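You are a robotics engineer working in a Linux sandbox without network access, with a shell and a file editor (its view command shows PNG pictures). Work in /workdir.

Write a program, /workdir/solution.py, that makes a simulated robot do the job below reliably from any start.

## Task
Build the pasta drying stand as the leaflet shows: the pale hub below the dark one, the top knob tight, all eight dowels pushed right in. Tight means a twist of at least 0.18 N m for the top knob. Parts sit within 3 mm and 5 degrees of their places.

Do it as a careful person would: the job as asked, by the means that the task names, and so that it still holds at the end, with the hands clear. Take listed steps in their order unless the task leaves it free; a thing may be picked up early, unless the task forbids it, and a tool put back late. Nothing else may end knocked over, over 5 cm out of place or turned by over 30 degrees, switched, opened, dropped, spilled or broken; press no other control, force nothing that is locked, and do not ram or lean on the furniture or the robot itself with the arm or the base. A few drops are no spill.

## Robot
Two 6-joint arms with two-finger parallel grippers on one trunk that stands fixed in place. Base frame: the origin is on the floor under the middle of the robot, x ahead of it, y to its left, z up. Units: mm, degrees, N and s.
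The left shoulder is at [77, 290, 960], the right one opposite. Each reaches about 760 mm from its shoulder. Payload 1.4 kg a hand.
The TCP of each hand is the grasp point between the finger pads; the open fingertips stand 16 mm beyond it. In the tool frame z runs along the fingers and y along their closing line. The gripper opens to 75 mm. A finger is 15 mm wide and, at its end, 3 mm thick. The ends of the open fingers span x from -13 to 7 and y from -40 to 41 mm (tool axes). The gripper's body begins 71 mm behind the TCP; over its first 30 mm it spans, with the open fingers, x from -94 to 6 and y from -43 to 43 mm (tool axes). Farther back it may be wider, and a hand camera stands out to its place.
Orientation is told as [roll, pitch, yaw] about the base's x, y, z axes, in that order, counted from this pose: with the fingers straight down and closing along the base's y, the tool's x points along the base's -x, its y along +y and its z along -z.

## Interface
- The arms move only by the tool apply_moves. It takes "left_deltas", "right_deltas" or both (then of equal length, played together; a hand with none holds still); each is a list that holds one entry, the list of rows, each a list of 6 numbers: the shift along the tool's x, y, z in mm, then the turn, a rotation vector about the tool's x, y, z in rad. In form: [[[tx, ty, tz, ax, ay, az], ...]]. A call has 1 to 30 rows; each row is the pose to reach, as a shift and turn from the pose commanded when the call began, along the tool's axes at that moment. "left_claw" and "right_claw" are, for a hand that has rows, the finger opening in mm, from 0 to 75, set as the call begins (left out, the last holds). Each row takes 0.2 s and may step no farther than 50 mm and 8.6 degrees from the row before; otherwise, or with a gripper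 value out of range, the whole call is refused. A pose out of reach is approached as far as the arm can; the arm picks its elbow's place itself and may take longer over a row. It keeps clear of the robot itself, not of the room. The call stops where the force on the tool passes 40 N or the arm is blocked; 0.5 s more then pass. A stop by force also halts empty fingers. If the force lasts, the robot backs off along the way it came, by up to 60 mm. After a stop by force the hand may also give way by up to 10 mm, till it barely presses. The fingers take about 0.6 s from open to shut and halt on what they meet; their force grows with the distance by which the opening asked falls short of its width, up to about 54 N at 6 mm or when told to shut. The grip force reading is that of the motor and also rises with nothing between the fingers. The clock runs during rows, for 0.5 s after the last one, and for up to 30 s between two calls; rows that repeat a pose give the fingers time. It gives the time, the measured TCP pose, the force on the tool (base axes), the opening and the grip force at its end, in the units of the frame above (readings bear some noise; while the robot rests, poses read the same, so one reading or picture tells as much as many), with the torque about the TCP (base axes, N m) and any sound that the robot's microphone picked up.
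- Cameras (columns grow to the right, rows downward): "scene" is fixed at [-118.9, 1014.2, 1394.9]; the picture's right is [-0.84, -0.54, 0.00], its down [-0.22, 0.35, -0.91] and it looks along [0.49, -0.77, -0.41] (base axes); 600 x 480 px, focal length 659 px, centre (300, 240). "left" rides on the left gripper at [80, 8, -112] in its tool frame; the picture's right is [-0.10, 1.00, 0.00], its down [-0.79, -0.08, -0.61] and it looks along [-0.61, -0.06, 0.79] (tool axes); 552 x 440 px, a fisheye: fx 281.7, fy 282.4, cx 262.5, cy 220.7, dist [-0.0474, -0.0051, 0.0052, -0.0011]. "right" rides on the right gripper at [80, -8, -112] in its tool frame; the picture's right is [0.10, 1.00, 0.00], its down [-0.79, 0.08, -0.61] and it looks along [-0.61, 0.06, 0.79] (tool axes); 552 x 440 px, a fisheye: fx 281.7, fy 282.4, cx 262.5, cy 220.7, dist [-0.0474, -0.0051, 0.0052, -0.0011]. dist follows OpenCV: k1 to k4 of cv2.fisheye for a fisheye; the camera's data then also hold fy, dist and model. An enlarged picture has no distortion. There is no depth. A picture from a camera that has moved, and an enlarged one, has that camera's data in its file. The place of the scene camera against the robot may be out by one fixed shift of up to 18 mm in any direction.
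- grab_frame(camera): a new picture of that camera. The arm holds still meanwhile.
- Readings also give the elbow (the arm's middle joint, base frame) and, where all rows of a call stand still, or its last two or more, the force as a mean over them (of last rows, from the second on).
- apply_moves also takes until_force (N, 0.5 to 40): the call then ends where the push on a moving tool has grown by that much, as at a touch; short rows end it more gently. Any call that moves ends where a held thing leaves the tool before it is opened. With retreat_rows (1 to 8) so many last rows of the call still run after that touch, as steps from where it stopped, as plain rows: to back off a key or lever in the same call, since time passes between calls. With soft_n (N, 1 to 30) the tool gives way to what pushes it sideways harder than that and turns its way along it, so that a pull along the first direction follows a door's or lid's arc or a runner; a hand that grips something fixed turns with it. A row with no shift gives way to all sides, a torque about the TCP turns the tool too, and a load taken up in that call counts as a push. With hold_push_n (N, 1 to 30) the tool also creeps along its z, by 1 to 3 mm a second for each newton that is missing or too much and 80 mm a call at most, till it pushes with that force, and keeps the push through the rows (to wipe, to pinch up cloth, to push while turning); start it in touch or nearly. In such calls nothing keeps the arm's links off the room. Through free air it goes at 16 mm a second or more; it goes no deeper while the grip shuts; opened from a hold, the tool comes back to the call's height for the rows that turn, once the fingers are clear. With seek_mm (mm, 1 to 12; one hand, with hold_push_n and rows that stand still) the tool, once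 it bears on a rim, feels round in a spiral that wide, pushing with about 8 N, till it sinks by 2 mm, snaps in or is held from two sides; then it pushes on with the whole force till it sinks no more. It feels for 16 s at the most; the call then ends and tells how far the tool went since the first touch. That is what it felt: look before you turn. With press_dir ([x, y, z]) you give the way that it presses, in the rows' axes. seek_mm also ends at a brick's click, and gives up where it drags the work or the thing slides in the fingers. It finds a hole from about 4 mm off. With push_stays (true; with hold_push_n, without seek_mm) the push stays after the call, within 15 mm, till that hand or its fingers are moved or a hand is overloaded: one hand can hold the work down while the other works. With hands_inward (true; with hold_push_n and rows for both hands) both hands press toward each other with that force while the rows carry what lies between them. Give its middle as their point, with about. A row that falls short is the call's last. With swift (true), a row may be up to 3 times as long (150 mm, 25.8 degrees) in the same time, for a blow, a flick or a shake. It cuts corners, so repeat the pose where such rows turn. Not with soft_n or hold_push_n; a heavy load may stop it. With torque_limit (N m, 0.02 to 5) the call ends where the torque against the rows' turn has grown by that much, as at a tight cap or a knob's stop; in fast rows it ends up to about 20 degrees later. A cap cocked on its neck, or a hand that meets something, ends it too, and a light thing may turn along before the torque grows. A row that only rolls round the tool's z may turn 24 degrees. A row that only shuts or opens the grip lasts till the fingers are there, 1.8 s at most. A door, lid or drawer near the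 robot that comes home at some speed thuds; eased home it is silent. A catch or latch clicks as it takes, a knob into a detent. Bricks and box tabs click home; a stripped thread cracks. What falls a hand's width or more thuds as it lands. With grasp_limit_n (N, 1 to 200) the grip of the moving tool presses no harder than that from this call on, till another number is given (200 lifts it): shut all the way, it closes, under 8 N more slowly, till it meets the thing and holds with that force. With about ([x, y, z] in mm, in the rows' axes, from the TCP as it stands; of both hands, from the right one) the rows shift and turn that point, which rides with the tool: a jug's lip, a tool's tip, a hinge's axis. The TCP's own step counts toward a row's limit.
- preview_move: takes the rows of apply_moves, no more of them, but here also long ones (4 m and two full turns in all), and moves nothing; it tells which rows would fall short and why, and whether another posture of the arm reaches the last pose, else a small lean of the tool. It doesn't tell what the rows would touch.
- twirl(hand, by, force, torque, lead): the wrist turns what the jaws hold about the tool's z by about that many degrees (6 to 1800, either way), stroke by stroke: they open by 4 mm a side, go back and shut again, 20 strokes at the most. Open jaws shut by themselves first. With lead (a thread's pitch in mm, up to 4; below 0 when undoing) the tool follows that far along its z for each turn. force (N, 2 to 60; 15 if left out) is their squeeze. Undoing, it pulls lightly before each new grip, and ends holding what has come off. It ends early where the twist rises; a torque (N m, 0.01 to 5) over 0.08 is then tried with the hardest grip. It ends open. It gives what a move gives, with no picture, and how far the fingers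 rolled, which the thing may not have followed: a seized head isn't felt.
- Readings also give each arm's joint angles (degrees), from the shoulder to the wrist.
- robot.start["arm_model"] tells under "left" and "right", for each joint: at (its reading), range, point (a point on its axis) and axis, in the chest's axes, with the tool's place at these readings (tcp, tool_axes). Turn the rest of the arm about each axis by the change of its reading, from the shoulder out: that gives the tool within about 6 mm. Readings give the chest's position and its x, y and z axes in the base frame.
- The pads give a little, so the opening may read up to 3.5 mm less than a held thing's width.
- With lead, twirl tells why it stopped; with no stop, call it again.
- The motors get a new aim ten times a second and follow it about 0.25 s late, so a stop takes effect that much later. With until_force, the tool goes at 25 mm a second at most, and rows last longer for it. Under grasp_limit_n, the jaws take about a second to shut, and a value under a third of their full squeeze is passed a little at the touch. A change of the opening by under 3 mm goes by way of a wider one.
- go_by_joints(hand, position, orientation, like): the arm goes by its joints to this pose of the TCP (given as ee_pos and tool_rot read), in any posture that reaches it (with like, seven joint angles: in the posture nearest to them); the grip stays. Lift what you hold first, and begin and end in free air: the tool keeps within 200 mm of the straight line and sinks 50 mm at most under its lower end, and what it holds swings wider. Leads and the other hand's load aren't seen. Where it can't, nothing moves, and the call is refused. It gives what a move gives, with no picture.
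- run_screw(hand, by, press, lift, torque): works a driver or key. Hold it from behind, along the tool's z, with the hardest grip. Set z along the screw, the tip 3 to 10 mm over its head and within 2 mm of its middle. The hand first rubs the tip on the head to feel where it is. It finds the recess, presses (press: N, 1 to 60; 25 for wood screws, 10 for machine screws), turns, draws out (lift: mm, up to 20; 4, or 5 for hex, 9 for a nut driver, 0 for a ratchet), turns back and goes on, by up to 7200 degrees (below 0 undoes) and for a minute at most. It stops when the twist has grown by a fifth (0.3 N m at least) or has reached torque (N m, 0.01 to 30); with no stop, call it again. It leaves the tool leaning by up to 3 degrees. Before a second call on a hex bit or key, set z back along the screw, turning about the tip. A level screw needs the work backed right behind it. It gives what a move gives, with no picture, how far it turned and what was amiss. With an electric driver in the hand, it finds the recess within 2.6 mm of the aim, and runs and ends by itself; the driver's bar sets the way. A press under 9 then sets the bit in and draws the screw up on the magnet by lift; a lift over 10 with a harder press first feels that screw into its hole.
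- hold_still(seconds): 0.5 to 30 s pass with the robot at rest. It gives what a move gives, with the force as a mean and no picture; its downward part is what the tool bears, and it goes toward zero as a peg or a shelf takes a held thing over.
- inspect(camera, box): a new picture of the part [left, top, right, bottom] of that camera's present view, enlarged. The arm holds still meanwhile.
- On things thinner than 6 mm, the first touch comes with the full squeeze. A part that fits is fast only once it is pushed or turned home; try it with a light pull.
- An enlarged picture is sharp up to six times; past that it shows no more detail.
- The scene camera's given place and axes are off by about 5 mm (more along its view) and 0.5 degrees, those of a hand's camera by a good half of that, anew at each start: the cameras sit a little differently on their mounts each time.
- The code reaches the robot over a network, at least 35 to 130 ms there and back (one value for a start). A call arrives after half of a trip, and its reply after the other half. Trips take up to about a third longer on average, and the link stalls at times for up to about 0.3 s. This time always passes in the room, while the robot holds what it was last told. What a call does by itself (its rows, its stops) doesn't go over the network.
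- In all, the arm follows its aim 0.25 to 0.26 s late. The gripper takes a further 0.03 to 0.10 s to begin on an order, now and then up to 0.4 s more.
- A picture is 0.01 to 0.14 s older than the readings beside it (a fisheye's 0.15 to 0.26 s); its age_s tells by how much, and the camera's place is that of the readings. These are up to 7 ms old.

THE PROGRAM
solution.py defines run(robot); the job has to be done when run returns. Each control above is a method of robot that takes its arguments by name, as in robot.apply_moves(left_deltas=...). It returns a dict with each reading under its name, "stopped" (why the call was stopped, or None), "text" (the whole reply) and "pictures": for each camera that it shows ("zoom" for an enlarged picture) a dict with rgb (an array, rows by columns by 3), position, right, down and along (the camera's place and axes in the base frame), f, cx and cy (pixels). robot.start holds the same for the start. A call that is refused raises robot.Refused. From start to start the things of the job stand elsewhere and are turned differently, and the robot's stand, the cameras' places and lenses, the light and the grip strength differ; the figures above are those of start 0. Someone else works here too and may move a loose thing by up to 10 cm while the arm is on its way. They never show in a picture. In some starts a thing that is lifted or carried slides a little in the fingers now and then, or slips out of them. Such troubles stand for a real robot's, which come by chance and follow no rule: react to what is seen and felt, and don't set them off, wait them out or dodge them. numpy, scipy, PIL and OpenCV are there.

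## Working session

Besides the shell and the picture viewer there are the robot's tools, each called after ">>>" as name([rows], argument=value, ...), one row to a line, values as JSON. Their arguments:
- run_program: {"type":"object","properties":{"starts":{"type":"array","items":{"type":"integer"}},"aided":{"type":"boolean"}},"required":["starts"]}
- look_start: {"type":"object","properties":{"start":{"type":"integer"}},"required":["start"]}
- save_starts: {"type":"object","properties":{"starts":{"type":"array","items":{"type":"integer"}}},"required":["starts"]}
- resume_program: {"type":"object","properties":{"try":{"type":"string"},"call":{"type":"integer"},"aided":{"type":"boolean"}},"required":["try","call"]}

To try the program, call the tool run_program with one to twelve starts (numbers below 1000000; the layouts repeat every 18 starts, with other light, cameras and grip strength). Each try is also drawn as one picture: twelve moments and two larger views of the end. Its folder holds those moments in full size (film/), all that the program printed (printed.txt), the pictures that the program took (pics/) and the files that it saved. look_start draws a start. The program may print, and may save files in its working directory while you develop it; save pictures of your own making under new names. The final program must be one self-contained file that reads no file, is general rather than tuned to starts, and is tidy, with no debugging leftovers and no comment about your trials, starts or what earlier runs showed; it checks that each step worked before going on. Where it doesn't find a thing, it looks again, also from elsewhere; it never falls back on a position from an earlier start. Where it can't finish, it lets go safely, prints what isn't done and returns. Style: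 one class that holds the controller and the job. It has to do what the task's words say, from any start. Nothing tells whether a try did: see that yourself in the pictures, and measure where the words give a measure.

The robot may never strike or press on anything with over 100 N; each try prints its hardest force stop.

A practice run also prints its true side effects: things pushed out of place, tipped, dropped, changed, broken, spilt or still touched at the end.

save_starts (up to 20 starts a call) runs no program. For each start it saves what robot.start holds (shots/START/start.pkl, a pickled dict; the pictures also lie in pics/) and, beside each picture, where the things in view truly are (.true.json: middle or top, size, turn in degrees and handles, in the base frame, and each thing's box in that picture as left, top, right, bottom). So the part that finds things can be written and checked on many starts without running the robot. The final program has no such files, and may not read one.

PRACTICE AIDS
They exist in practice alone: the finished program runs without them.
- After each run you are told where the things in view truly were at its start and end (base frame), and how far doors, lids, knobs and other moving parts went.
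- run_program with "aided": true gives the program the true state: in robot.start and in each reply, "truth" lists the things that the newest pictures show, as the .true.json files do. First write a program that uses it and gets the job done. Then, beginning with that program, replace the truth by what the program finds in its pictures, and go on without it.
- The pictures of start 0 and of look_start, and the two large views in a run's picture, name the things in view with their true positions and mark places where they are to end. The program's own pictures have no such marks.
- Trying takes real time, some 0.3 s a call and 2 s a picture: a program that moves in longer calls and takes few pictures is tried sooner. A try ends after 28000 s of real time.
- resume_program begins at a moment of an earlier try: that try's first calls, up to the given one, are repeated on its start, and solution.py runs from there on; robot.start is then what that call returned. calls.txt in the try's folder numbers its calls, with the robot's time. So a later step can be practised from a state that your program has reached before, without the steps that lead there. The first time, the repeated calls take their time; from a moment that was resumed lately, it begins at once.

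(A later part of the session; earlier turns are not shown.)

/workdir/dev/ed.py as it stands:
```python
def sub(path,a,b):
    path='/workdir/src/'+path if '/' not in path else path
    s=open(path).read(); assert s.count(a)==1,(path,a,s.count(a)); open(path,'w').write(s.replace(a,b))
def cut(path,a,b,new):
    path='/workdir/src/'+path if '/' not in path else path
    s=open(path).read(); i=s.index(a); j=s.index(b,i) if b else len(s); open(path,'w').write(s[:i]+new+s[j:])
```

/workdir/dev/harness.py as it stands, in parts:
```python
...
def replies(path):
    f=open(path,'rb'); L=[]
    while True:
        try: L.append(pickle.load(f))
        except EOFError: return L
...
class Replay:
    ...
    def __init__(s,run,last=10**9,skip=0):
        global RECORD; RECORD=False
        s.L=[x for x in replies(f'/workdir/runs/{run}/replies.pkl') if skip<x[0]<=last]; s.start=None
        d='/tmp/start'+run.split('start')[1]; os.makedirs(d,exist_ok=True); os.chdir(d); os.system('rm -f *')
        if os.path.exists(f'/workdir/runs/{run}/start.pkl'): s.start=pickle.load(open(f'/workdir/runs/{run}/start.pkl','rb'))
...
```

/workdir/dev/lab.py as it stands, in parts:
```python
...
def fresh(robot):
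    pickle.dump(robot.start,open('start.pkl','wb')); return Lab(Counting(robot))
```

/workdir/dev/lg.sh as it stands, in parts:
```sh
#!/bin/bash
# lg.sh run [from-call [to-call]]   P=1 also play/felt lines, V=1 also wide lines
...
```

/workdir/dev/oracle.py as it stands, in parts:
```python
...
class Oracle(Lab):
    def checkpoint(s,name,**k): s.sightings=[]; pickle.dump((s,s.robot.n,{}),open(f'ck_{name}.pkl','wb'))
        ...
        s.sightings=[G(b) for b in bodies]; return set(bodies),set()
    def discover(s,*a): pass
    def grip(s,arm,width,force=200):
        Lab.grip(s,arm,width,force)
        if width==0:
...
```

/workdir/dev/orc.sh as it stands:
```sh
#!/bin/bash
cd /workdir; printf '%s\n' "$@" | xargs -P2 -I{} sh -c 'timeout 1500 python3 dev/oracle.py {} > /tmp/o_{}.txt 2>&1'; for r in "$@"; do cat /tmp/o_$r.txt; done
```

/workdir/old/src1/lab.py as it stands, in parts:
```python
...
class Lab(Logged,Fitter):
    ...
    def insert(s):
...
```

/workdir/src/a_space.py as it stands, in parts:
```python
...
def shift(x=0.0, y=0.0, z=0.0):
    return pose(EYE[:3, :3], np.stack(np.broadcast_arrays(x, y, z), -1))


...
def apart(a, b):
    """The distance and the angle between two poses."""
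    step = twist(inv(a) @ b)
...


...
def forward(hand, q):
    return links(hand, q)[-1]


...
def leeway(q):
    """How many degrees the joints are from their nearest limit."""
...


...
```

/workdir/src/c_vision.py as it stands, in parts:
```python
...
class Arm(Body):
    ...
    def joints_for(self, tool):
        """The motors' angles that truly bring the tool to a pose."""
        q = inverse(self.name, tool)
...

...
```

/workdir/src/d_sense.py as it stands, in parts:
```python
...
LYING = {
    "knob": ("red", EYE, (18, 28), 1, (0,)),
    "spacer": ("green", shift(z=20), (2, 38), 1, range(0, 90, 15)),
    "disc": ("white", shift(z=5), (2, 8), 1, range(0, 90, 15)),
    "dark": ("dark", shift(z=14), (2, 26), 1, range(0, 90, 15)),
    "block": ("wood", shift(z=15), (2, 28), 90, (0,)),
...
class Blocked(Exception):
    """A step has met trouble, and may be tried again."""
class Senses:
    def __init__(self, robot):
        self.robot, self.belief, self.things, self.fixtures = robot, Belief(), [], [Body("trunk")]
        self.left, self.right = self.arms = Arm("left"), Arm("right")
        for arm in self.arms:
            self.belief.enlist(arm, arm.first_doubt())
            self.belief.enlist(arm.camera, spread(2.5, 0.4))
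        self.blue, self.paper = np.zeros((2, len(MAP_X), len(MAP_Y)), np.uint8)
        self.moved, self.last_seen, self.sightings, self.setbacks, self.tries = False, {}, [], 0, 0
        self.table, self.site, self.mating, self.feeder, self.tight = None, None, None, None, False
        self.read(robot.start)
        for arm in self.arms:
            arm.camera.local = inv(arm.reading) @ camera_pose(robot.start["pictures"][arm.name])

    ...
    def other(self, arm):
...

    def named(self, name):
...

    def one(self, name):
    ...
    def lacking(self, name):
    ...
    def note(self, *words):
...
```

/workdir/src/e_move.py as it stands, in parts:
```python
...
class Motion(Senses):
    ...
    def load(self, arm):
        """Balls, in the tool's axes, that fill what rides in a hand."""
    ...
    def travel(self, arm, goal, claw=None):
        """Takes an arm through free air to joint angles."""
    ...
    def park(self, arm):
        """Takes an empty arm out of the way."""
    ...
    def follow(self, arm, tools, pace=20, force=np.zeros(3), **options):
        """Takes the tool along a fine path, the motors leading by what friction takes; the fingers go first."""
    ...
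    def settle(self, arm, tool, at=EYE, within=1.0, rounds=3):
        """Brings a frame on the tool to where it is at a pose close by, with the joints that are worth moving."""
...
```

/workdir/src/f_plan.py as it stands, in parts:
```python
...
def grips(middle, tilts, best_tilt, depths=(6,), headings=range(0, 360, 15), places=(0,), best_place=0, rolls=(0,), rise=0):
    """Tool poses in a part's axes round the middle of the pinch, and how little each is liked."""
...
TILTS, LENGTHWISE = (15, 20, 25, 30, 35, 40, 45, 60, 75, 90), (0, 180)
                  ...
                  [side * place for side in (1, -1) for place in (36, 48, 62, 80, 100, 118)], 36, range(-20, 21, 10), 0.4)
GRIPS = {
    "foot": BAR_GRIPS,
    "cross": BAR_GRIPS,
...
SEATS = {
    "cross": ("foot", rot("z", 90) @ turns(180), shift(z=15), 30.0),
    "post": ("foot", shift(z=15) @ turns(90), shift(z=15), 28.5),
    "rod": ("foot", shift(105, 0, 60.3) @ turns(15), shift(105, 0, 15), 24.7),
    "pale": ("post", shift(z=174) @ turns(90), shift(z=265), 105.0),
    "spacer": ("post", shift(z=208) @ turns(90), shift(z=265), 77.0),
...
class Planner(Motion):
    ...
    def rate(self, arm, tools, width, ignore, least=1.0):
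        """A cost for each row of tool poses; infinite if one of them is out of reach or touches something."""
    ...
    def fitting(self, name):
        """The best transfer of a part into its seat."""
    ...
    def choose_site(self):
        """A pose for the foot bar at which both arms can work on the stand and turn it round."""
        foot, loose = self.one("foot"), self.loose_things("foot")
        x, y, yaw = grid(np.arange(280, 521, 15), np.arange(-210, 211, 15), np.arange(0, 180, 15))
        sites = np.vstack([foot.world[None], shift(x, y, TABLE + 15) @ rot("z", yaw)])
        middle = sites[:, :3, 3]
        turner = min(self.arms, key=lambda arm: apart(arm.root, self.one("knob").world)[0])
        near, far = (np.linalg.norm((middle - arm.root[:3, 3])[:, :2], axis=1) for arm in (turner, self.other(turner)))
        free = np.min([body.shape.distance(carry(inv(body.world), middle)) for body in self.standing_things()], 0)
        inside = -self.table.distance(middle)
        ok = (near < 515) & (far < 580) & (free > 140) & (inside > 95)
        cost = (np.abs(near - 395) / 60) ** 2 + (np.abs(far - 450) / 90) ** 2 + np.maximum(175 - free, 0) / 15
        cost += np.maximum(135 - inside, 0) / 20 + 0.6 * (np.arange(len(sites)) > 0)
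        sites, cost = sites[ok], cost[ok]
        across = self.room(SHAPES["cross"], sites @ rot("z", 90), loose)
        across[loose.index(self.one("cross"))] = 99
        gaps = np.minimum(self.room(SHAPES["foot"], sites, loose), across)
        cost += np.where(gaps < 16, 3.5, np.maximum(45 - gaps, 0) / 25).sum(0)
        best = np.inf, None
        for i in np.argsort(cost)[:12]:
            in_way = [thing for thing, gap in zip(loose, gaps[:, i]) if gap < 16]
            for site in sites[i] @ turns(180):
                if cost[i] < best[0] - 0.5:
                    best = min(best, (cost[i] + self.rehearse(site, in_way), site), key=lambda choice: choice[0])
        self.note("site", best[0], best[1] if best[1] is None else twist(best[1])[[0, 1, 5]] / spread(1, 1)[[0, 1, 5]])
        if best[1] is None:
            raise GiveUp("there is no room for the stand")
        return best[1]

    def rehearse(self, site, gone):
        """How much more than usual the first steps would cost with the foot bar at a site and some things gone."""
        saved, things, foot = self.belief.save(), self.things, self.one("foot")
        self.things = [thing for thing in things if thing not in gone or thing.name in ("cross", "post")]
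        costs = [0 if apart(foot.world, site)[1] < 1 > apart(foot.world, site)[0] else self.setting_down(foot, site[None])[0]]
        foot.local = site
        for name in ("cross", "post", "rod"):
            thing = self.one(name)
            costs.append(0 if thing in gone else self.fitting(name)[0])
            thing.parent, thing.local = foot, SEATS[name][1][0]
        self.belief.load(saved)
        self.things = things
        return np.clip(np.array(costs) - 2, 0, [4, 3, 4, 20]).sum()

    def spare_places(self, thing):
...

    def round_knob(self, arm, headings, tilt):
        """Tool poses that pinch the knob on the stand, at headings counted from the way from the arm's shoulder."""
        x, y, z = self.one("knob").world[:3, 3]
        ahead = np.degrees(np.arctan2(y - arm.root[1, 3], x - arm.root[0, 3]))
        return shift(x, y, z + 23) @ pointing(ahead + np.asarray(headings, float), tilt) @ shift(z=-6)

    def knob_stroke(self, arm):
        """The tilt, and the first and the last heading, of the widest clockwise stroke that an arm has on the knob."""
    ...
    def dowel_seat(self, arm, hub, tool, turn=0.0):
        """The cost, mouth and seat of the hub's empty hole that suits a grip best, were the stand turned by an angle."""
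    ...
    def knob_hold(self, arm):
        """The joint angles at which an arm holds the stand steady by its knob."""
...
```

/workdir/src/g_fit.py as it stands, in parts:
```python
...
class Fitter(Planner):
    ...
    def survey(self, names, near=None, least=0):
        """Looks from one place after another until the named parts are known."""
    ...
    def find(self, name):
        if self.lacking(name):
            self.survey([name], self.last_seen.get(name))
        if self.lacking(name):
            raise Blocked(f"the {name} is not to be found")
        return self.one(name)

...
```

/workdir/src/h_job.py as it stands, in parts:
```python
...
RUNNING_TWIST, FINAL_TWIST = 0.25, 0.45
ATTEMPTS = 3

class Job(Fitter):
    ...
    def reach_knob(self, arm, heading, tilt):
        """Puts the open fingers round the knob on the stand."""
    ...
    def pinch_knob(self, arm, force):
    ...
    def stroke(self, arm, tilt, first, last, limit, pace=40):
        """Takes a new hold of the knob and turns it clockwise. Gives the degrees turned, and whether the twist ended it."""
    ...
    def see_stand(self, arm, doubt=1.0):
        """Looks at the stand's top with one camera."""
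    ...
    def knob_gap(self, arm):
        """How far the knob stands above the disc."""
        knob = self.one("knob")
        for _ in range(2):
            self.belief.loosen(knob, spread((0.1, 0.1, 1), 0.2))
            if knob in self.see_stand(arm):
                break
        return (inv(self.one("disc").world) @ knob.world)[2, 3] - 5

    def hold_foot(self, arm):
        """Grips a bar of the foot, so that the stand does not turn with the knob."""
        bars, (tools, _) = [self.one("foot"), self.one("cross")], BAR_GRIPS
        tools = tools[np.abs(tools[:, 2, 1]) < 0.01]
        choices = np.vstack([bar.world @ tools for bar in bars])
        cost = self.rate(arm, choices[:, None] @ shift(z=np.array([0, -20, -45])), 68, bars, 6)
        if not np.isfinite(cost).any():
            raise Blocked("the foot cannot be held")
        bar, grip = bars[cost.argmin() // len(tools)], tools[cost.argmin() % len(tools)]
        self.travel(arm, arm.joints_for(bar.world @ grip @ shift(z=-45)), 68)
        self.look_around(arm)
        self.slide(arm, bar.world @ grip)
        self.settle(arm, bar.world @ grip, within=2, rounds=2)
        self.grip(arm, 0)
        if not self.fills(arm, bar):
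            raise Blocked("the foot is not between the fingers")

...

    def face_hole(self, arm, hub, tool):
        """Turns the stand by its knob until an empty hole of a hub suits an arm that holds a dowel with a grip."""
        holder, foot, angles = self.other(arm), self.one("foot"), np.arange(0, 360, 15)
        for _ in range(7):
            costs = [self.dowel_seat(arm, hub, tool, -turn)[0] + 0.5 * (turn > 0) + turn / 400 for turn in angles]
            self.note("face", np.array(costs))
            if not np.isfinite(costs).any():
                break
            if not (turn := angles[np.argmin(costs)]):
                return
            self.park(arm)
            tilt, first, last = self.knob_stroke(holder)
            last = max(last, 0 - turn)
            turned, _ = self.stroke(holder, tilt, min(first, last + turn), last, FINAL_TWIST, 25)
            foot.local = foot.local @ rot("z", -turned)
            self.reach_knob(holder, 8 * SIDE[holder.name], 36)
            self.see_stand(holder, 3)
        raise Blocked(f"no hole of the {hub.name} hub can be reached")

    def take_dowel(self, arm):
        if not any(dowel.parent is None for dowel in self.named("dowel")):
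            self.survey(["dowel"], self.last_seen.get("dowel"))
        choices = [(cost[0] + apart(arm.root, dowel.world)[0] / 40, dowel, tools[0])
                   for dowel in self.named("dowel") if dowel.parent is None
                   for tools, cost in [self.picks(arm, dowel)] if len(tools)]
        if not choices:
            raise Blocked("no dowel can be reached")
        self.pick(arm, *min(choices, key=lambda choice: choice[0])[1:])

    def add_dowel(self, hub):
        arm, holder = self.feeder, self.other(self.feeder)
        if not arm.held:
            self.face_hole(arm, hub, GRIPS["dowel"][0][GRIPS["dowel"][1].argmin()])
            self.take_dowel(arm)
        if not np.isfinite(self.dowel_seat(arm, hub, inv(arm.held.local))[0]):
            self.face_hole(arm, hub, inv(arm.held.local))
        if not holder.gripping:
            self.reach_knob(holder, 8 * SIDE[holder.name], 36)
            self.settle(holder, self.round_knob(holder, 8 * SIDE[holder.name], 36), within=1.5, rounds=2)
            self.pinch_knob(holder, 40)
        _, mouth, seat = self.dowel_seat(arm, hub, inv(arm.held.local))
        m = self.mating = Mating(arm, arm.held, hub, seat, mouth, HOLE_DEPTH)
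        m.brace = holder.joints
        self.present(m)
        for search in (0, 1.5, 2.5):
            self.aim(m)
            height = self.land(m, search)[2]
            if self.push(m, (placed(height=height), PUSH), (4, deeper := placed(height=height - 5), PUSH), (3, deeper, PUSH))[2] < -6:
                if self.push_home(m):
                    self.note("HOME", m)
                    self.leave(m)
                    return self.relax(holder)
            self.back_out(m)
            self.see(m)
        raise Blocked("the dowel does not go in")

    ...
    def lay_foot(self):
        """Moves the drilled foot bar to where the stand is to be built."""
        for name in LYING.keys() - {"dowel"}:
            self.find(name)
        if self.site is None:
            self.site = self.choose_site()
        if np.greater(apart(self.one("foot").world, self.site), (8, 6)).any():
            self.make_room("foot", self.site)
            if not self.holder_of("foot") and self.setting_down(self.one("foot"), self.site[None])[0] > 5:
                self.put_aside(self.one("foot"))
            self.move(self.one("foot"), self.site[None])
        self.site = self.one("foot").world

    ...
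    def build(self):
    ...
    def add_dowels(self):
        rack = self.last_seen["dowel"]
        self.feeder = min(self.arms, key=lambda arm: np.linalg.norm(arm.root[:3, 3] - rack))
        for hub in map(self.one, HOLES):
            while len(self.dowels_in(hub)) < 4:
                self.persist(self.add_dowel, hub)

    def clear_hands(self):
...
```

```bash
cd /workdir; PYTHONPATH=dev python3 - <<'E'
from ed import *
sub('f_plan.py','''        for name in ("cross", "post", "rod"):
            thing = self.one(name)
            costs.append(0 if thing in gone else self.fitting(name)[0])
            thing.parent, thing.local = foot, SEATS[name][1][0]
        self.belief.load(saved)
        self.things = things
        return np.clip(np.array(costs) - 2, 0, [4, 3, 4, 20]).sum()
''','''        for name, (host, seats, _, _) in SEATS.items():
            thing = next(thing for thing in things if thing.name == name)
            if host == "foot":
                costs.append(0 if thing in gone else self.fitting(name)[0])
            self.things = list({*self.things, thing})
            thing.parent, thing.local = self.one(host), seats[0]
        if leeway(q := self.knob_hold(self.turner)) > 0:
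            self.belief.follow(self.turner, forward(self.turner.name, q), q)
        for turn in (-8, 8):
            foot.local = site @ rot("z", turn)
            costs.append(self.foot_hold(self.other(self.turner), 8)[0])
        self.belief.load(saved)
        self.things = things
        return np.clip(np.array(costs) - 2, 0, [4, 3, 4, 20, 5, 5]).sum()
''')
sub('f_plan.py','''        turner = min(self.arms, key=lambda arm: apart(arm.root, self.one("knob").world)[0])
        near, far = (np.linalg.norm((middle - arm.root[:3, 3])[:, :2], axis=1) for arm in (turner, self.other(turner)))
''','''        near, far = (np.linalg.norm((middle - arm.root[:3, 3])[:, :2], axis=1) for arm in (self.turner, self.feeder))
''')
sub('f_plan.py','self.foot_hold(self.other(self.turner), 8)','self.foot_hold(self.feeder, 8)')
sub('f_plan.py','''    def round_knob(self''','''    def foot_hold(self, arm, least):
        """The cost, bar and grip by which an arm best holds the stand's foot."""
        bars = [self.one("foot"), self.one("cross")]
        tools = np.vstack([bar.world @ FOOT_HOLDS for bar in bars])
        cost = self.rate(arm, tools[:, None] @ shift(z=np.array([0, -20, -45])), 68, bars, least)
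        bar, grip = divmod(cost.argmin(), len(FOOT_HOLDS))
        return cost.min(), bars[bar], FOOT_HOLDS[grip]

    def round_knob(self''')
sub('f_plan.py','''GRIPS = {
''','''FOOT_HOLDS = grips(shift(z=1), range(-10, 51, 10), 0, (5,), LENGTHWISE, [*range(40, 125, 12), *range(-40, -125, -12)])[0]
GRIPS = {
''')
cut('h_job.py','''        bars, (tools, _) = [self.one("foot")''','''        self.travel(arm, arm.joints_for(bar.world @ grip @ shift(z=-45)), 68)''','''        cost, bar, grip = self.foot_hold(arm, 6 / (1 + self.tries))
        if np.isinf(cost):
            raise Blocked("the foot cannot be held")
''')
sub('h_job.py','''        knob = self.one("knob")
        arm = min(self.arms, key=lambda arm: apart(arm.root, knob.world)[0] * (apart(arm.world, knob.world)[0] > 60))
        holder = self.other(arm)
        self.hold_foot(holder)
        tilt, first, last = self.knob_stroke(arm)
        self.reach_knob(arm, first, tilt)
''','''        knob, arm, holder = self.one("knob"), self.turner, self.feeder
        self.park(holder)
        tilt, first, last = self.knob_stroke(arm)
        self.reach_knob(arm, 0, tilt)
        self.hold_foot(holder)
        tilt, first, last = self.knob_stroke(arm)
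''')
cut('h_job.py','''        arm, holder = self.feeder, self.other(self.feeder)''','''        _, mouth, seat = self.dowel_seat''','''        arm, holder = self.feeder, self.turner
        if not arm.held:
            self.face_hole(hub, GRIPS["dowel"][0][GRIPS["dowel"][1].argmin()])
            self.take_dowel(arm)
        if not holder.gripping or np.isinf(self.dowel_seat(arm, hub, inv(arm.held.local))[0]):
            self.face_hole(hub, inv(arm.held.local))
''')
cut('h_job.py','''    def face_hole(self''','''    def take_dowel''','''    def face_hole(self, hub, tool):
        """Turns the stand by its knob until an empty hole of a hub suits a grip on a dowel, and holds it there."""
        arm, holder, foot, angles = self.feeder, self.turner, self.one("foot"), np.arange(0, 360, 15)
        for _ in range(7):
            costs = [self.dowel_seat(arm, hub, tool, -turn)[0] + 0.5 * (turn > 0) + turn / 400 for turn in angles]
            self.note("face", np.array(costs))
            if not np.isfinite(costs).any():
                break
            if not (turn := angles[np.argmin(costs)]):
                if not holder.gripping:
                    self.reach_knob(holder, 8 * SIDE[holder.name], 36)
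                    self.settle(holder, self.round_knob(holder, 8 * SIDE[holder.name], 36), within=1.5, rounds=2)
                    self.pinch_knob(holder, 40)
                return
            self.park(arm)
            tilt, first, last = self.knob_stroke(holder)
            last = max(last, 0 - turn)
            turned, _ = self.stroke(holder, tilt, min(first, last + turn), last, FINAL_TWIST, 25)
            foot.local = foot.local @ rot("z", -turned)
            self.reach_knob(holder, 8 * SIDE[holder.name], 36)
            self.see_stand(holder, 3)
        raise Blocked(f"no hole of the {hub.name} hub can be reached")

''')
sub('h_job.py','''        rack = self.last_seen["dowel"]
        self.feeder = min(self.arms, key=lambda arm: np.linalg.norm(arm.root[:3, 3] - rack))
''','')
sub('h_job.py','''        for name in LYING.keys() - {"dowel"}:
            self.find(name)
''','''        for name in LYING:
            self.find(name)
        self.feeder, self.turner = sorted(self.arms, key=lambda arm: apart(arm.root, self.one("dowel").world)[0])
''')
sub('g_fit.py','''        if self.lacking(name):
            raise Blocked(f"the {name} is not to be found")''','''        if not self.named(name):
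            raise Blocked(f"the {name} is not to be found")''')
sub('d_sense.py','''        self.table, self.site, self.mating, self.feeder, self.tight = None, None, None, None, False
''','''        self.table, self.site, self.mating, self.tight = None, None, None, False
        self.feeder, self.turner = self.arms
''')
sub('/workdir/dev/oracle.py',"    def discover(s,*a): pass\n","    def discover(s,*a): pass\n    def survey(s,*a,**k): pass\n")
E
N=8 dev/orc.sh 033_start9 033_start0 033_start7 033_start15
```

```text
== 033_start9 ok calls 1060 t 1220 cpu 48
put aside disc|cross left 1.7|post right 1.6|rod right 1.3|pale left 4.0|spacer left 1.7|dark right 1.0|disc right 2.4|knob right 1.6|
== 033_start0 ok calls 1082 t 1234 cpu 36
cross left 7.8|put aside cross|post right 2.6|OUT OF SIGHT right|rod right 2.7|pale right 1.3|spacer right 1.7|dark right 1.3|disc right 2.7|knob right 1.0|
== 033_start7 ok calls 1038 t 1183 cpu 44
cross left 3.5|post right 1.2|rod right 1.0|pale right 1.3|spacer right 1.9|dark right 1.2|disc right 2.7|knob right 1.1|
== 033_start15 ok calls 1071 t 1180 cpu 27
cross right 2.0|post right 1.6|OUT OF SIGHT right|rod right 1.2|pale right 1.7|spacer right 1.7|dark right 1.1|disc right 2.4|knob right 1.0|
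```

```bash
cd /workdir; cat > solution.py <<'E'
import sys; sys.path.insert(0,'/workdir/dev')
from lab import *
def run(robot):
    s=fresh(robot)
    try:
        s.build(); s.clear_hands(); print('ALL DONE',s.robot.n)
    except GiveUp as e: print('GIVE UP',e)
    except Exception: s.checkpoint('crash'); print(traceback.format_exc()[-600:])
E
sed -i 's/^ATTEMPTS = 3/ATTEMPTS = 4/' src/h_job.py; rm -rf old/src3; cp -r src old/src3
```

```text
(no output)
```

>>> run_program(starts=[2,4,6,8], aided=true)

```text
start 2: the program ran to its end; ended at 169 s after 153 calls; force stops 0; side effects: none; picture: runs/034_start2/film.png
truly, at the start (base frame, mm): drilled foot bar middle [547.0, 51.0, 755.0], turned -115.0 degrees; cross bar middle [501.0, 231.0, 755.0], turned 3.0 degrees; post middle [587.0, -155.0, 753.0], turned -76.0 degrees; lifting rod middle [503.0, -366.0, 818.0], turned -149.0 degrees; pale hub middle [392.0, -294.0, 754.0], turned 171.0 degrees; dowel middle [398.0, 394.0, 757.0], turned -174.0 degrees; dowel middle [440.0, 398.0, 757.0], turned -174.0 degrees; dowel middle [481.0, 403.0, 757.0], turned -174.0 degrees; dowel middle [523.0, 407.0, 757.0], turned -174.0 degrees; dark hub middle [512.0, -270.0, 754.0], turned -60.0 degrees; dowel middle [565.0, 412.0, 757.0], turned -174.0 degrees; dowel middle [607.0, 416.0, 757.0], turned -174.0 degrees; dowel middle [649.0, 420.0, 757.0], turned -174.0 degrees; dowel middle [690.0, 425.0, 757.0], turned -174.0 degrees; spacer middle [383.0, -64.0, 760.0], turned -140.0 degrees; cover disc middle [653.0, -380.0, 745.0], turned 57.0 degrees
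truly, at the end (base frame, mm): drilled foot bar middle [454.0, 15.0, 755.0], turned -89.0 degrees; cross bar middle [454.0, 16.0, 755.0], turned 1.0 degrees; post middle [587.0, -155.0, 753.0], turned -76.0 degrees; lifting rod middle [503.0, -366.0, 818.0], turned -149.0 degrees; pale hub middle [392.0, -294.0, 754.0], turned 171.0 degrees; dowel middle [398.0, 394.0, 757.0], turned -174.0 degrees; dowel middle [440.0, 398.0, 757.0], turned -174.0 degrees; dowel middle [481.0, 403.0, 757.0], turned -174.0 degrees; dowel middle [523.0, 407.0, 757.0], turned -174.0 degrees; dark hub middle [512.0, -270.0, 754.0], turned -60.0 degrees; dowel middle [565.0, 412.0, 757.0], turned -174.0 degrees; dowel middle [607.0, 416.0, 757.0], turned -174.0 degrees; dowel middle [649.0, 420.0, 757.0], turned -174.0 degrees; dowel middle [690.0, 425.0, 757.0], turned -174.0 degrees; spacer middle [383.0, -64.0, 760.0], turned -140.0 degrees; cover disc middle [653.0, -380.0, 745.0], turned 57.0 degrees
Trouble: the post cannot be moved
Trouble: the post cannot be moved
Trouble: the post cannot be moved
Trouble: the post cannot be moved
GIVE UP the post cannot be moved

start 4: the program ran to its end; ended at 981 s after 746 calls; force stops 0; side effects: none; picture: runs/034_start4/film.png
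truly, at the start (base frame, mm): drilled foot bar middle [323.0, 139.0, 755.0], turned 105.0 degrees; cross bar middle [614.0, 360.0, 755.0], turned 84.0 degrees; post middle [377.0, -78.0, 753.0], turned -104.0 degrees; lifting rod middle [480.0, -221.0, 818.0], turned 165.0 degrees; pale hub middle [268.0, -206.0, 754.0], turned 115.0 degrees; dowel middle [252.0, 469.0, 757.0], turned 179.0 degrees; dowel middle [294.0, 468.0, 757.0], turned 179.0 degrees; dowel middle [336.0, 467.0, 757.0], turned 179.0 degrees; dowel middle [378.0, 466.0, 757.0], turned 179.0 degrees; dark hub middle [368.0, -236.0, 754.0], turned 83.0 degrees; dowel middle [420.0, 465.0, 757.0], turned 179.0 degrees; dowel middle [462.0, 464.0, 757.0], turned 179.0 degrees; dowel middle [504.0, 463.0, 757.0], turned 179.0 degrees; dowel middle [546.0, 461.0, 757.0], turned 179.0 degrees; spacer middle [479.0, 147.0, 760.0], turned -103.0 degrees; cover disc middle [491.0, -309.0, 745.0], turned 165.0 degrees
truly, at the end (base frame, mm): drilled foot bar middle [324.0, -3.0, 755.0], turned 10.0 degrees; cross bar middle [324.0, -3.0, 755.0], turned 100.0 degrees; post middle [324.0, -3.0, 894.0], turned 9.0 degrees; lifting rod middle [428.0, 15.0, 815.0], turned -124.0 degrees; pale hub middle [324.0, -3.0, 944.0], turned -79.0 degrees; dowel middle [252.0, 469.0, 757.0], turned 179.0 degrees; dowel middle [294.0, 468.0, 757.0], turned 179.0 degrees; dowel middle [336.0, 467.0, 757.0], turned 179.0 degrees; dowel middle [378.0, 466.0, 757.0], turned 179.0 degrees; dark hub middle [324.0, -3.0, 1012.0], turned 100.0 degrees; dowel middle [420.0, 465.0, 757.0], turned 179.0 degrees; dowel middle [462.0, 464.0, 757.0], turned 179.0 degrees; dowel middle [504.0, 463.0, 757.0], turned 179.0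 degrees; dowel middle [546.0, 461.0, 757.0], turned 179.0 degrees; spacer middle [324.0, -3.0, 978.0], turned -79.0 degrees; cover disc middle [324.0, -3.0, 1031.0], turned -170.0 degrees
Trouble: out of reach
Trouble: out of reach
Trouble: out of reach
Trouble: the foot is not between the fingers
Trouble: the foot is not between the fingers
Trouble: the foot is not between the fingers
Trouble: the foot is not between the fingers
GIVE UP the foot is not between the fingers

start 6: the program ran to its end; ended at 263 s after 218 calls; force stops 0; side effects: tree cross is still touched; picture: runs/034_start6/film.png
truly, at the start (base frame, mm): drilled foot bar middle [357.0, 34.0, 755.0], turned 108.0 degrees; cross bar middle [626.0, 103.0, 755.0], turned -19.0 degrees; post middle [465.0, -153.0, 753.0], turned -90.0 degrees; lifting rod middle [547.0, -321.0, 818.0], turned 144.0 degrees; pale hub middle [296.0, -240.0, 754.0], turned -87.0 degrees; dowel middle [446.0, 384.0, 757.0], turned 154.0 degrees; dowel middle [484.0, 366.0, 757.0], turned 154.0 degrees; dowel middle [521.0, 347.0, 757.0], turned 154.0 degrees; dowel middle [559.0, 329.0, 757.0], turned 154.0 degrees; dark hub middle [448.0, -312.0, 754.0], turned -99.0 degrees; dowel middle [597.0, 311.0, 757.0], turned 154.0 degrees; dowel middle [635.0, 293.0, 757.0], turned 154.0 degrees; dowel middle [673.0, 274.0, 757.0], turned 154.0 degrees; dowel middle [710.0, 256.0, 757.0], turned 154.0 degrees; spacer middle [638.0, -79.0, 760.0], turned -158.0 degrees; cover disc middle [504.0, -34.0, 745.0], turned 109.0 degrees
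truly, at the end (base frame, mm): drilled foot bar middle [350.0, 51.0, 755.0], turned -66.0 degrees; cross bar middle [344.0, 48.0, 771.0], turned 24.0 degrees; post middle [465.0, -153.0, 753.0], turned -90.0 degrees; lifting rod middle [547.0, -321.0, 818.0], turned 144.0 degrees; pale hub middle [296.0, -240.0, 754.0], turned -87.0 degrees; dowel middle [446.0, 384.0, 757.0], turned 154.0 degrees; dowel middle [484.0, 366.0, 757.0], turned 154.0 degrees; dowel middle [521.0, 347.0, 757.0], turned 154.0 degrees; dowel middle [559.0, 329.0, 757.0], turned 154.0 degrees; dark hub middle [448.0, -312.0, 754.0], turned -99.0 degrees; dowel middle [597.0, 311.0, 757.0], turned 154.0 degrees; dowel middle [635.0, 293.0, 757.0], turned 154.0 degrees; dowel middle [673.0, 274.0, 757.0], turned 154.0 degrees; dowel middle [710.0, 256.0, 757.0], turned 154.0 degrees; spacer middle [638.0, -79.0, 760.0], turned -158.0 degrees; cover disc middle [504.0, -34.0, 745.0], turned 109.0 degrees
Trouble: out of reach
Trouble: out of reach
Trouble: out of reach
Trouble: out of reach
GIVE UP out of reach

start 8: the program ran to its end; ended at 801 s after 627 calls; force stops 0; side effects: none; picture: runs/034_start8/film.png
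truly, at the start (base frame, mm): drilled foot bar middle [373.0, 22.0, 755.0], turned 88.0 degrees; cross bar middle [631.0, 76.0, 755.0], turned -114.0 degrees; post middle [465.0, -166.0, 753.0], turned -86.0 degrees; lifting rod middle [530.0, -349.0, 818.0], turned -169.0 degrees; pale hub middle [379.0, -247.0, 754.0], turned -94.0 degrees; dowel middle [386.0, 361.0, 757.0], turned -174.0 degrees; dowel middle [428.0, 365.0, 757.0], turned -174.0 degrees; dowel middle [470.0, 370.0, 757.0], turned -174.0 degrees; dowel middle [512.0, 375.0, 757.0], turned -174.0 degrees; dark hub middle [471.0, -268.0, 754.0], turned -101.0 degrees; dowel middle [553.0, 379.0, 757.0], turned -174.0 degrees; dowel middle [595.0, 384.0, 757.0], turned -174.0 degrees; dowel middle [637.0, 389.0, 757.0], turned -174.0 degrees; dowel middle [679.0, 393.0, 757.0], turned -174.0 degrees; spacer middle [491.0, 4.0, 760.0], turned -138.0 degrees; cover disc middle [585.0, -464.0, 745.0], turned 66.0 degrees
truly, at the end (base frame, mm): drilled foot bar middle [368.0, -25.0, 755.0], turned -169.0 degrees; cross bar middle [368.0, -25.0, 755.0], turned -79.0 degrees; post middle [368.0, -25.0, 894.0], turned 10.0 degrees; lifting rod middle [266.0, -47.0, 815.0], turned -49.0 degrees; pale hub middle [368.0, -25.0, 944.0], turned -80.0 degrees; dowel middle [386.0, 361.0, 757.0], turned -174.0 degrees; dowel middle [428.0, 365.0, 757.0], turned -174.0 degrees; dowel middle [470.0, 370.0, 757.0], turned -174.0 degrees; dowel middle [512.0, 375.0, 757.0], turned -174.0 degrees; dark hub middle [368.0, -25.0, 1012.0], turned 10.0 degrees; dowel middle [553.0, 379.0, 757.0], turned -174.0 degrees; dowel middle [595.0, 384.0, 757.0], turned -174.0 degrees; dowel middle [637.0, 389.0, 757.0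], turned -174.0 degrees; dowel middle [679.0, 393.0, 757.0], turned -174.0 degrees; spacer middle [368.0, -25.0, 978.0], turned -80.0 degrees; cover disc middle [368.0, -24.0, 1031.0], turned -170.0 degrees
Trouble: the spacer lies otherwise than it did
Trouble: out of reach
Trouble: the foot is not between the fingers
Trouble: the foot is not between the fingers
Trouble: the foot is not between the fingers
Trouble: the foot is not between the fingers
GIVE UP the foot is not between the fingers
```

```bash
cd /workdir; W=200 dev/lg.sh 034_start4 | grep -v "look\|identify" | cut -c1-150 | head -120
```

```text
120 site 5.6 [340. 15. -30.]
133 pick error foot [0.7 0.3 1.6 -0.0 -0.5 0.0]
138 held error [0.1 0.0 2.4 0.0 -0.4 -0.0]
150 DONE lay_foot
150 put aside post
160 pick error post [0.1 0.8 0.3 0.3 -0.1 0.0]
165 held error [-0.5 0.1 -1.0 0.4 -1.5 0.2]
179 plan cross left 2.8
189 pick error cross [0.6 -0.0 0.6 -0.4 -0.1 0.1]
194 held error [0.1 1.3 -2.6 8.1 0.1 -0.1]
201 SEEN [-0.0 1. 26.5 0.3 1.0 -0.3] foot [339.9 14.9]
205 SEEN [-3.8 -0.6 8.8 -0.0 2.5 -0.3] foot [339.9 14.8]
216 SEEN [-0.4 -2.5 -15.1 0.5 0.1 0.2] foot [340.1 14.7]
228 SEEN [-0.9 -0.0 -28.2 0.2 1.0 -0.0] foot [334.6 17.2]
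233 SEEN [-0.7 0.0 -29.8 -0.0 0.4 -0.0] foot [334.4 17.]
240 SEEN [-0.4 -0.1 -29.9 -0.1 0.0 -0.0] foot [334. 17.3]
240 DONE fit cross
240 plan post right 1.3
251 pick error post [-0.3 0.4 -1.7 0.0 0.2 -0.0]
256 held error [-0.2 0.2 -1.9 -0.1 0.2 -0.0]
262 SEEN [2.8 0.7 35.2 -0.2 0.4 -0.6] foot [333.9 18.4]
266 SEEN [-7.1 -5.7 6.5 -5.7 5.6 0.5] foot [333.9 18.4]
277 SEEN [-0.3 -0.4 -14.1 -2.5 0.5 0.3] foot [333.3 12.1]
283 SEEN [-0.4 0.2 -28.6 -0.3 0.0 0.5] foot [332.7 11.3]
291 SEEN [-0.5 0.3 -28.3 -0.0 0.1 0.4] foot [332.8 11.2]
291 DONE fit post
291 plan rod right 0.5
301 pick error rod [-0.3 -0.1 0.0 0.1 -0.4 0.0]
306 held error [-0.4 0.2 -0.5 0.3 -0.2 0.0]
312 SEEN [4.2 0.6 37.7 0.7 -0.9 -0.6] foot [333.7 11.3]
316 SEEN [-2.8 4.0 6.9 7.8 7.8 0.4] foot [333.7 11.1]
328 SEEN [0.4 -0.6 -16.4 -1.5 0.3 4.2] foot [332.7 6.7]
334 SEEN [-0.2 -0.8 -25.1 -0.4 0.1 0.3] foot [332.5 6.6]
341 SEEN [-0.2 -0.1 -25.0 -1.5 0.2 0.] foot [332.5 6.6]
341 DONE fit rod
341 plan pale right 1.7
350 pick error pale [0.4 0.0 0.9 0.3 0.0 -0.0]
354 held error [0.7 0.1 1.4 0.4 -0.0 0.0]
360 SEEN [4.3 4.1 32.9 -0.9 1.5 -0.6] foot [331.5 7.]
366 SEEN [-0.3 0.6 18.0 0.1 0.2 -0.1] foot [331.4 7.]
371 SEEN [-2.7 -3.2 9.5 5.2 -5.6 -0.3] foot [331.3 7.1]
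385 SEEN [-0.3 0.5 -18.5 1.0 1.9 0.2] foot [330.2 6.4]
390 SEEN [-0.2 0.2 -69.6 0.1 0.6 0.2] foot [330.8 5.9]
397 SEEN [0.1 0.1 -104.9 -0.2 0.4 -0.6] foot [332.6 6.7]
397 DONE fit pale
397 plan spacer left 1.5
406 pick error spacer [-0.9 0.4 -0.3 0.3 0.6 -0.0]
410 held error [-1.1 -0.0 0.0 -0.0 0.3 0.0]
417 SEEN [-1.0 -1.6 36.1 -1. 0.3 0.6] foot [332.6 7.2]
422 SEEN [-0.7 0.6 18.3 0.2 0.2 -0.3] foot [332.6 7.2]
427 SEEN [1.7 3.3 7.5 -5.1 5.2 -0.0] foot [332.6 7.3]
440 SEEN [-0.0 0.0 -19.2 2.6 -0.0 0.2] foot [332.5 6.8]
446 SEEN [-0.4 0.1 -77.1 0.4 -0.1 -0.0] foot [331.8 7.1]
453 SEEN [-0.2 0.3 -77.1 0.2 0.1 -0.1] foot [331.9 6.8]
453 DONE fit spacer
453 plan dark right 1.1
464 pick error dark [0.3 -0.2 1.1 -0.5 -0.1 0.0]
468 held error [0.7 0.2 1.0 -0.3 -0.3 0.0]
474 SEEN [0.1 -3.0 35.5 -1.0 -0.6 -0.1] foot [331.5 7.7]
478 SEEN [1.2 -0.1 17.8 -0.0 0.2 -0.2] foot [331.4 7.9]
483 SEEN [-1.5 -0.4 5.9 5.3 -5.3 0.3] foot [331.5 7.8]
497 SEEN [-0.5 0.3 -21.3 1.1 1.8 -0.5] foot [331.4 6.5]
503 SEEN [-0.0 0.4 -36.5 -0.4 -0.6 -0.4] foot [330.9 7.1]
510 SEEN [-0.0 0.0 -36.9 -0.0 -0.0 -0.2] foot [331.7 6.4]
510 DONE fit dark
510 plan disc right 2.4
521 pick error disc [-1.1 -0.8 -0.7 -0.1 0.4 0.0]
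526 held error [1.1 0.3 -1.3 -0.0 0.3 0.0]
532 SEEN [2.1 -1.1 35.7 0.5 -1.0 -0.1] foot [331.8 6.]
538 SEEN [-0.1 0.5 18.2 0.1 0.3 -0.0] foot [331.7 6.1]
543 SEEN [3.8 -1.9 7.1 5.4 5.5 0.3] foot [331.7 6.1]
558 SEEN [-0.3 0.5 -9.0 0.3 -0.0 0.1] foot [331.1 6.6]
563 SEEN [-0.2 0.3 -8.9 0.0 -0.5 0.1] foot [332.2 6.9]
570 SEEN [0.0 0.3 -8.9 -0.0 -0.2 -0.0] foot [332. 7.4]
570 DONE fit disc
570 plan knob right 1.0
581 pick error knob [0.5 0.5 -0.3 0.5 -0.0 -0.0]
585 held error [0.0 0.3 0.3 0.3 -0.4 -0.2]
592 SEEN [1.8 -3.3 34.3 0.1 -1.2 -2.4] foot [332.3 6.8]
596 SEEN [0.4 0.9 8.6 -0.0 -0.2 0.3] foot [332.2 6.8]
601 SEEN [0.2 0.2 5.3 -0.2 0.0 0.4] foot [332.2 6.8]
604 play r 9 F [-1. -2. 2.] w 31.9 at [327.7 6.5 1068.8] | right hand out of reach, approached as far as the arm can: row 4 (row 4: the arm would meet
604 TROUBLE out of reach < fit start_thread follow play
605 plan knob right 0.6
614 SEEN [3.7 -0.8 28.2 0.0 0.2 -1.5] foot [329.5 5.2]
618 SEEN [-0.7 2.0 7.8 0.1 -0.0 1.3] foot [329.4 5.1]
624 SEEN [0.4 -0.0 5.4 -0.0 0.0 2.0] foot [329.4 5.1]
627 play r 9 F [-1. -5. -3.] w 31.9 at [326.4 5.1 1069.3] | right hand out of reach, approached as far as the arm can: row 5 (row 5: the arm would mee
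627 TROUBLE out of reach < fit start_thread follow play
628 plan knob right 0.7
637 SEEN [9.5 -1.6 27.8 0.9 -0.6 0.3] foot [323.4 -2.2]
641 SEEN [-0.2 0.0 8.6 0.3 -0.1 0.2] foot [323.4 -2.2]
647 SEEN [-0.6 -0.2 4.8 0.1 0.0 0.4] foot [323.3 -2.2]
650 play r 9 F [-1. -2. 1.] w 31.9 at [319.4 -3.3 1069.1] | right hand out of reach, approached as far as the arm can: row 5 (row 5: the arm would mee
650 TROUBLE out of reach < fit start_thread follow play
651 plan knob right 0.7
660 SEEN [1.8 -1.0 28.5 0.6 -0.2 -0.0] foot [323.5 -2.7]
664 SEEN [-1.0 -0.5 8.1 0.2 -0.1 0.1] foot [323.4 -2.7]
670 SEEN [0.2 1.2 3.8 0.0 -0.1 0.3] foot [323.3 -2.7]
674 SEEN [0.0 -0.3 3.6 -0.2 -0.0 0.9] foot [323.2 -2.7]
681 SEEN [-0.0 0.1 -7.9 0.0 -0.0 -65.1] foot [322.9 -2.9]
683 DONE fit knob
691 TROUBLE the foot is not between the fingers < tighten hold_foot
702 stand [323.0 -3.8 -35.9] knob [0.0 -0.0 271.5]
709 TROUBLE the foot is not between the fingers < tighten hold_foot
720 stand [323.5 -4.2 -36.1] knob [0.2 -0.0 271.3]
728 TROUBLE the foot is not between the fingers < tighten hold_foot
739 stand [323.2 -4.6 -36.1] knob [0.4 -0.0 271.2]
746 TROUBLE the foot is not between the fingers < tighten hold_foot
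```

```bash
cd /workdir; cat > dev/tr.py <<'E'
"""tr.py RUN name from to : truth of a thing when it changes"""
from harness import *
run,name=sys.argv[1:3]; a,b=(int(x) for x in (sys.argv[3:5] or (0,9999))); last=None
for n,k,kw,r in replies(f'/workdir/runs/{run}/replies.pkl'):
    if a<=n<=b:
        T=[(t['centre'],t['yaw'],t.get('tilt')) for t in r.get('truth') or [] if name in t['name']]
        if T and T!=last: print(n,k[:5],*T); last=T
E
python3 dev/tr.py 034_start4 foot 560 750; grep "^604 \|^627 " runs/034_start4/log.txt | cut -c1-600; P=1 V=1 W=150 dev/lg.sh 034_start4 681 692; W=300 dev/lg.sh 034_start8 | grep -A2 -B2 "reach\|TROUBLE" | grep -v look| head -40
```

```text
560 hold_ ([333.0, 7.0, 755.0], -36.0, 0)
602 apply ([333.0, 6.0, 755.0], -36.0, 0)
605 apply ([331.0, 5.0, 755.0], -35.0, 0)
628 apply ([325.0, -3.0, 755.0], 10.0, 0)
675 apply ([324.0, -3.0, 755.0], 10.0, 0)
604 784.5 play r 9  F [-1. -2.  2.] w 31.9 at [ 327.7    6.5 1068.8]  | right hand out of reach, approached as far as the arm can: row 4 (row 4: the arm would meet the other arm; short by 1.0 mm and 7.0 degrees)
604 784.5 CHECKPOINT trouble604
604 784.5 TROUBLE out of reach < fit start_thread follow play
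627 817.9 play r 9  F [-1. -5. -3.] w 31.9 at [ 326.4    5.1 1069.3]  | right hand out of reach, approached as far as the arm can: row 5 (row 5: the arm would meet the other arm; short by 1.0 mm and 3.0 degrees)
627 817.9 CHECKPOINT trouble627
627 817.9 TROUBLE out of reach < fit start_thread follow play
681 look l:kno94 l:dar76 l:dis95 r:kno73 r:dar94 r:dis97
681 SEEN [-0.0 0.1 -7.9 0.0 -0.0 -65.1] foot [322.9 -2.9]
682 play r 2 F [-3. -5. -6.] w 31.9 at [321.6 -3.1 1069.9] 
683 play r 2 {'right_claw': 52.0} F [-1. -1. -1.] w 52.0 at [321.6 -3.1 1070.1] 
683 DONE fit knob
684 play l 16 F [1. -2. 2.] w 74.5 at [270.1 378.3 994.1] 
685 play r 13 {'right_claw': 52.0} F [-0. 1. 1.] w 52.0 at [320.2 -7. 1072.7] 
686 play l 12 {'left_claw': 68.0} F [-3. 2. 0.] w 67.6 at [398.5 109. 811.3] 
688 wide l:dow100 l:dow100 l:dow85 l:dow82 l:dow81 l:dow91 MISSED cross rod foot
689 play l 5 F [-0. 0. 0.] w 67.6 at [396.1 100.2 765.8] 
691 play l 1 {'left_claw': 0.0} F [0. 0. -0.] w 0.0 at [394.7 100.7 762.3] 
691 TROUBLE the foot is not between the fingers < tighten hold_foot
692 play l 2 F [-1. 0. 0.] w 0.0 at [394.5 100.8 762.5] 
313 plan spacer left 1.8
318 identify spacer [520. -57.] spacer True [1.4 1.4 1.2]
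318 TROUBLE the spacer lies otherwise than it did < fit pick
318 plan spacer right 1.7
--
532 SEEN [0.5 -0.6 2.6 0.1 0.2 0.3] foot [382.1 -8.7]
535 play r 10 F [-0. -2. -0.] w 32.1 at [377.8 -11. 1069.6] | right hand out of reach, approached as far as the arm can: row 6 (row 6: the arm would meet the other arm; short by 1.0 mm and 6.0 degrees)
535 TROUBLE out of reach < fit start_thread follow play
536 plan knob right 0.7
--
562 SEEN [-0.1 0.2 -8.0 0.0 -0.2 -75.8] foot [367.4 -25.2]
564 DONE fit knob
573 TROUBLE the foot is not between the fingers < tighten hold_foot
584 stand [367.3 -25.0 143.9] knob [0.2 0.2 271.3]
591 TROUBLE the foot is not between the fingers < tighten hold_foot
602 stand [367.0 -24.9 143.9] knob [0.3 0.2 271.2]
608 TROUBLE the foot is not between the fingers < tighten hold_foot
619 stand [367.1 -25.8 143.8] knob [0.3 0.2 271.2]
627 TROUBLE the foot is not between the fingers < tighten hold_foot
```

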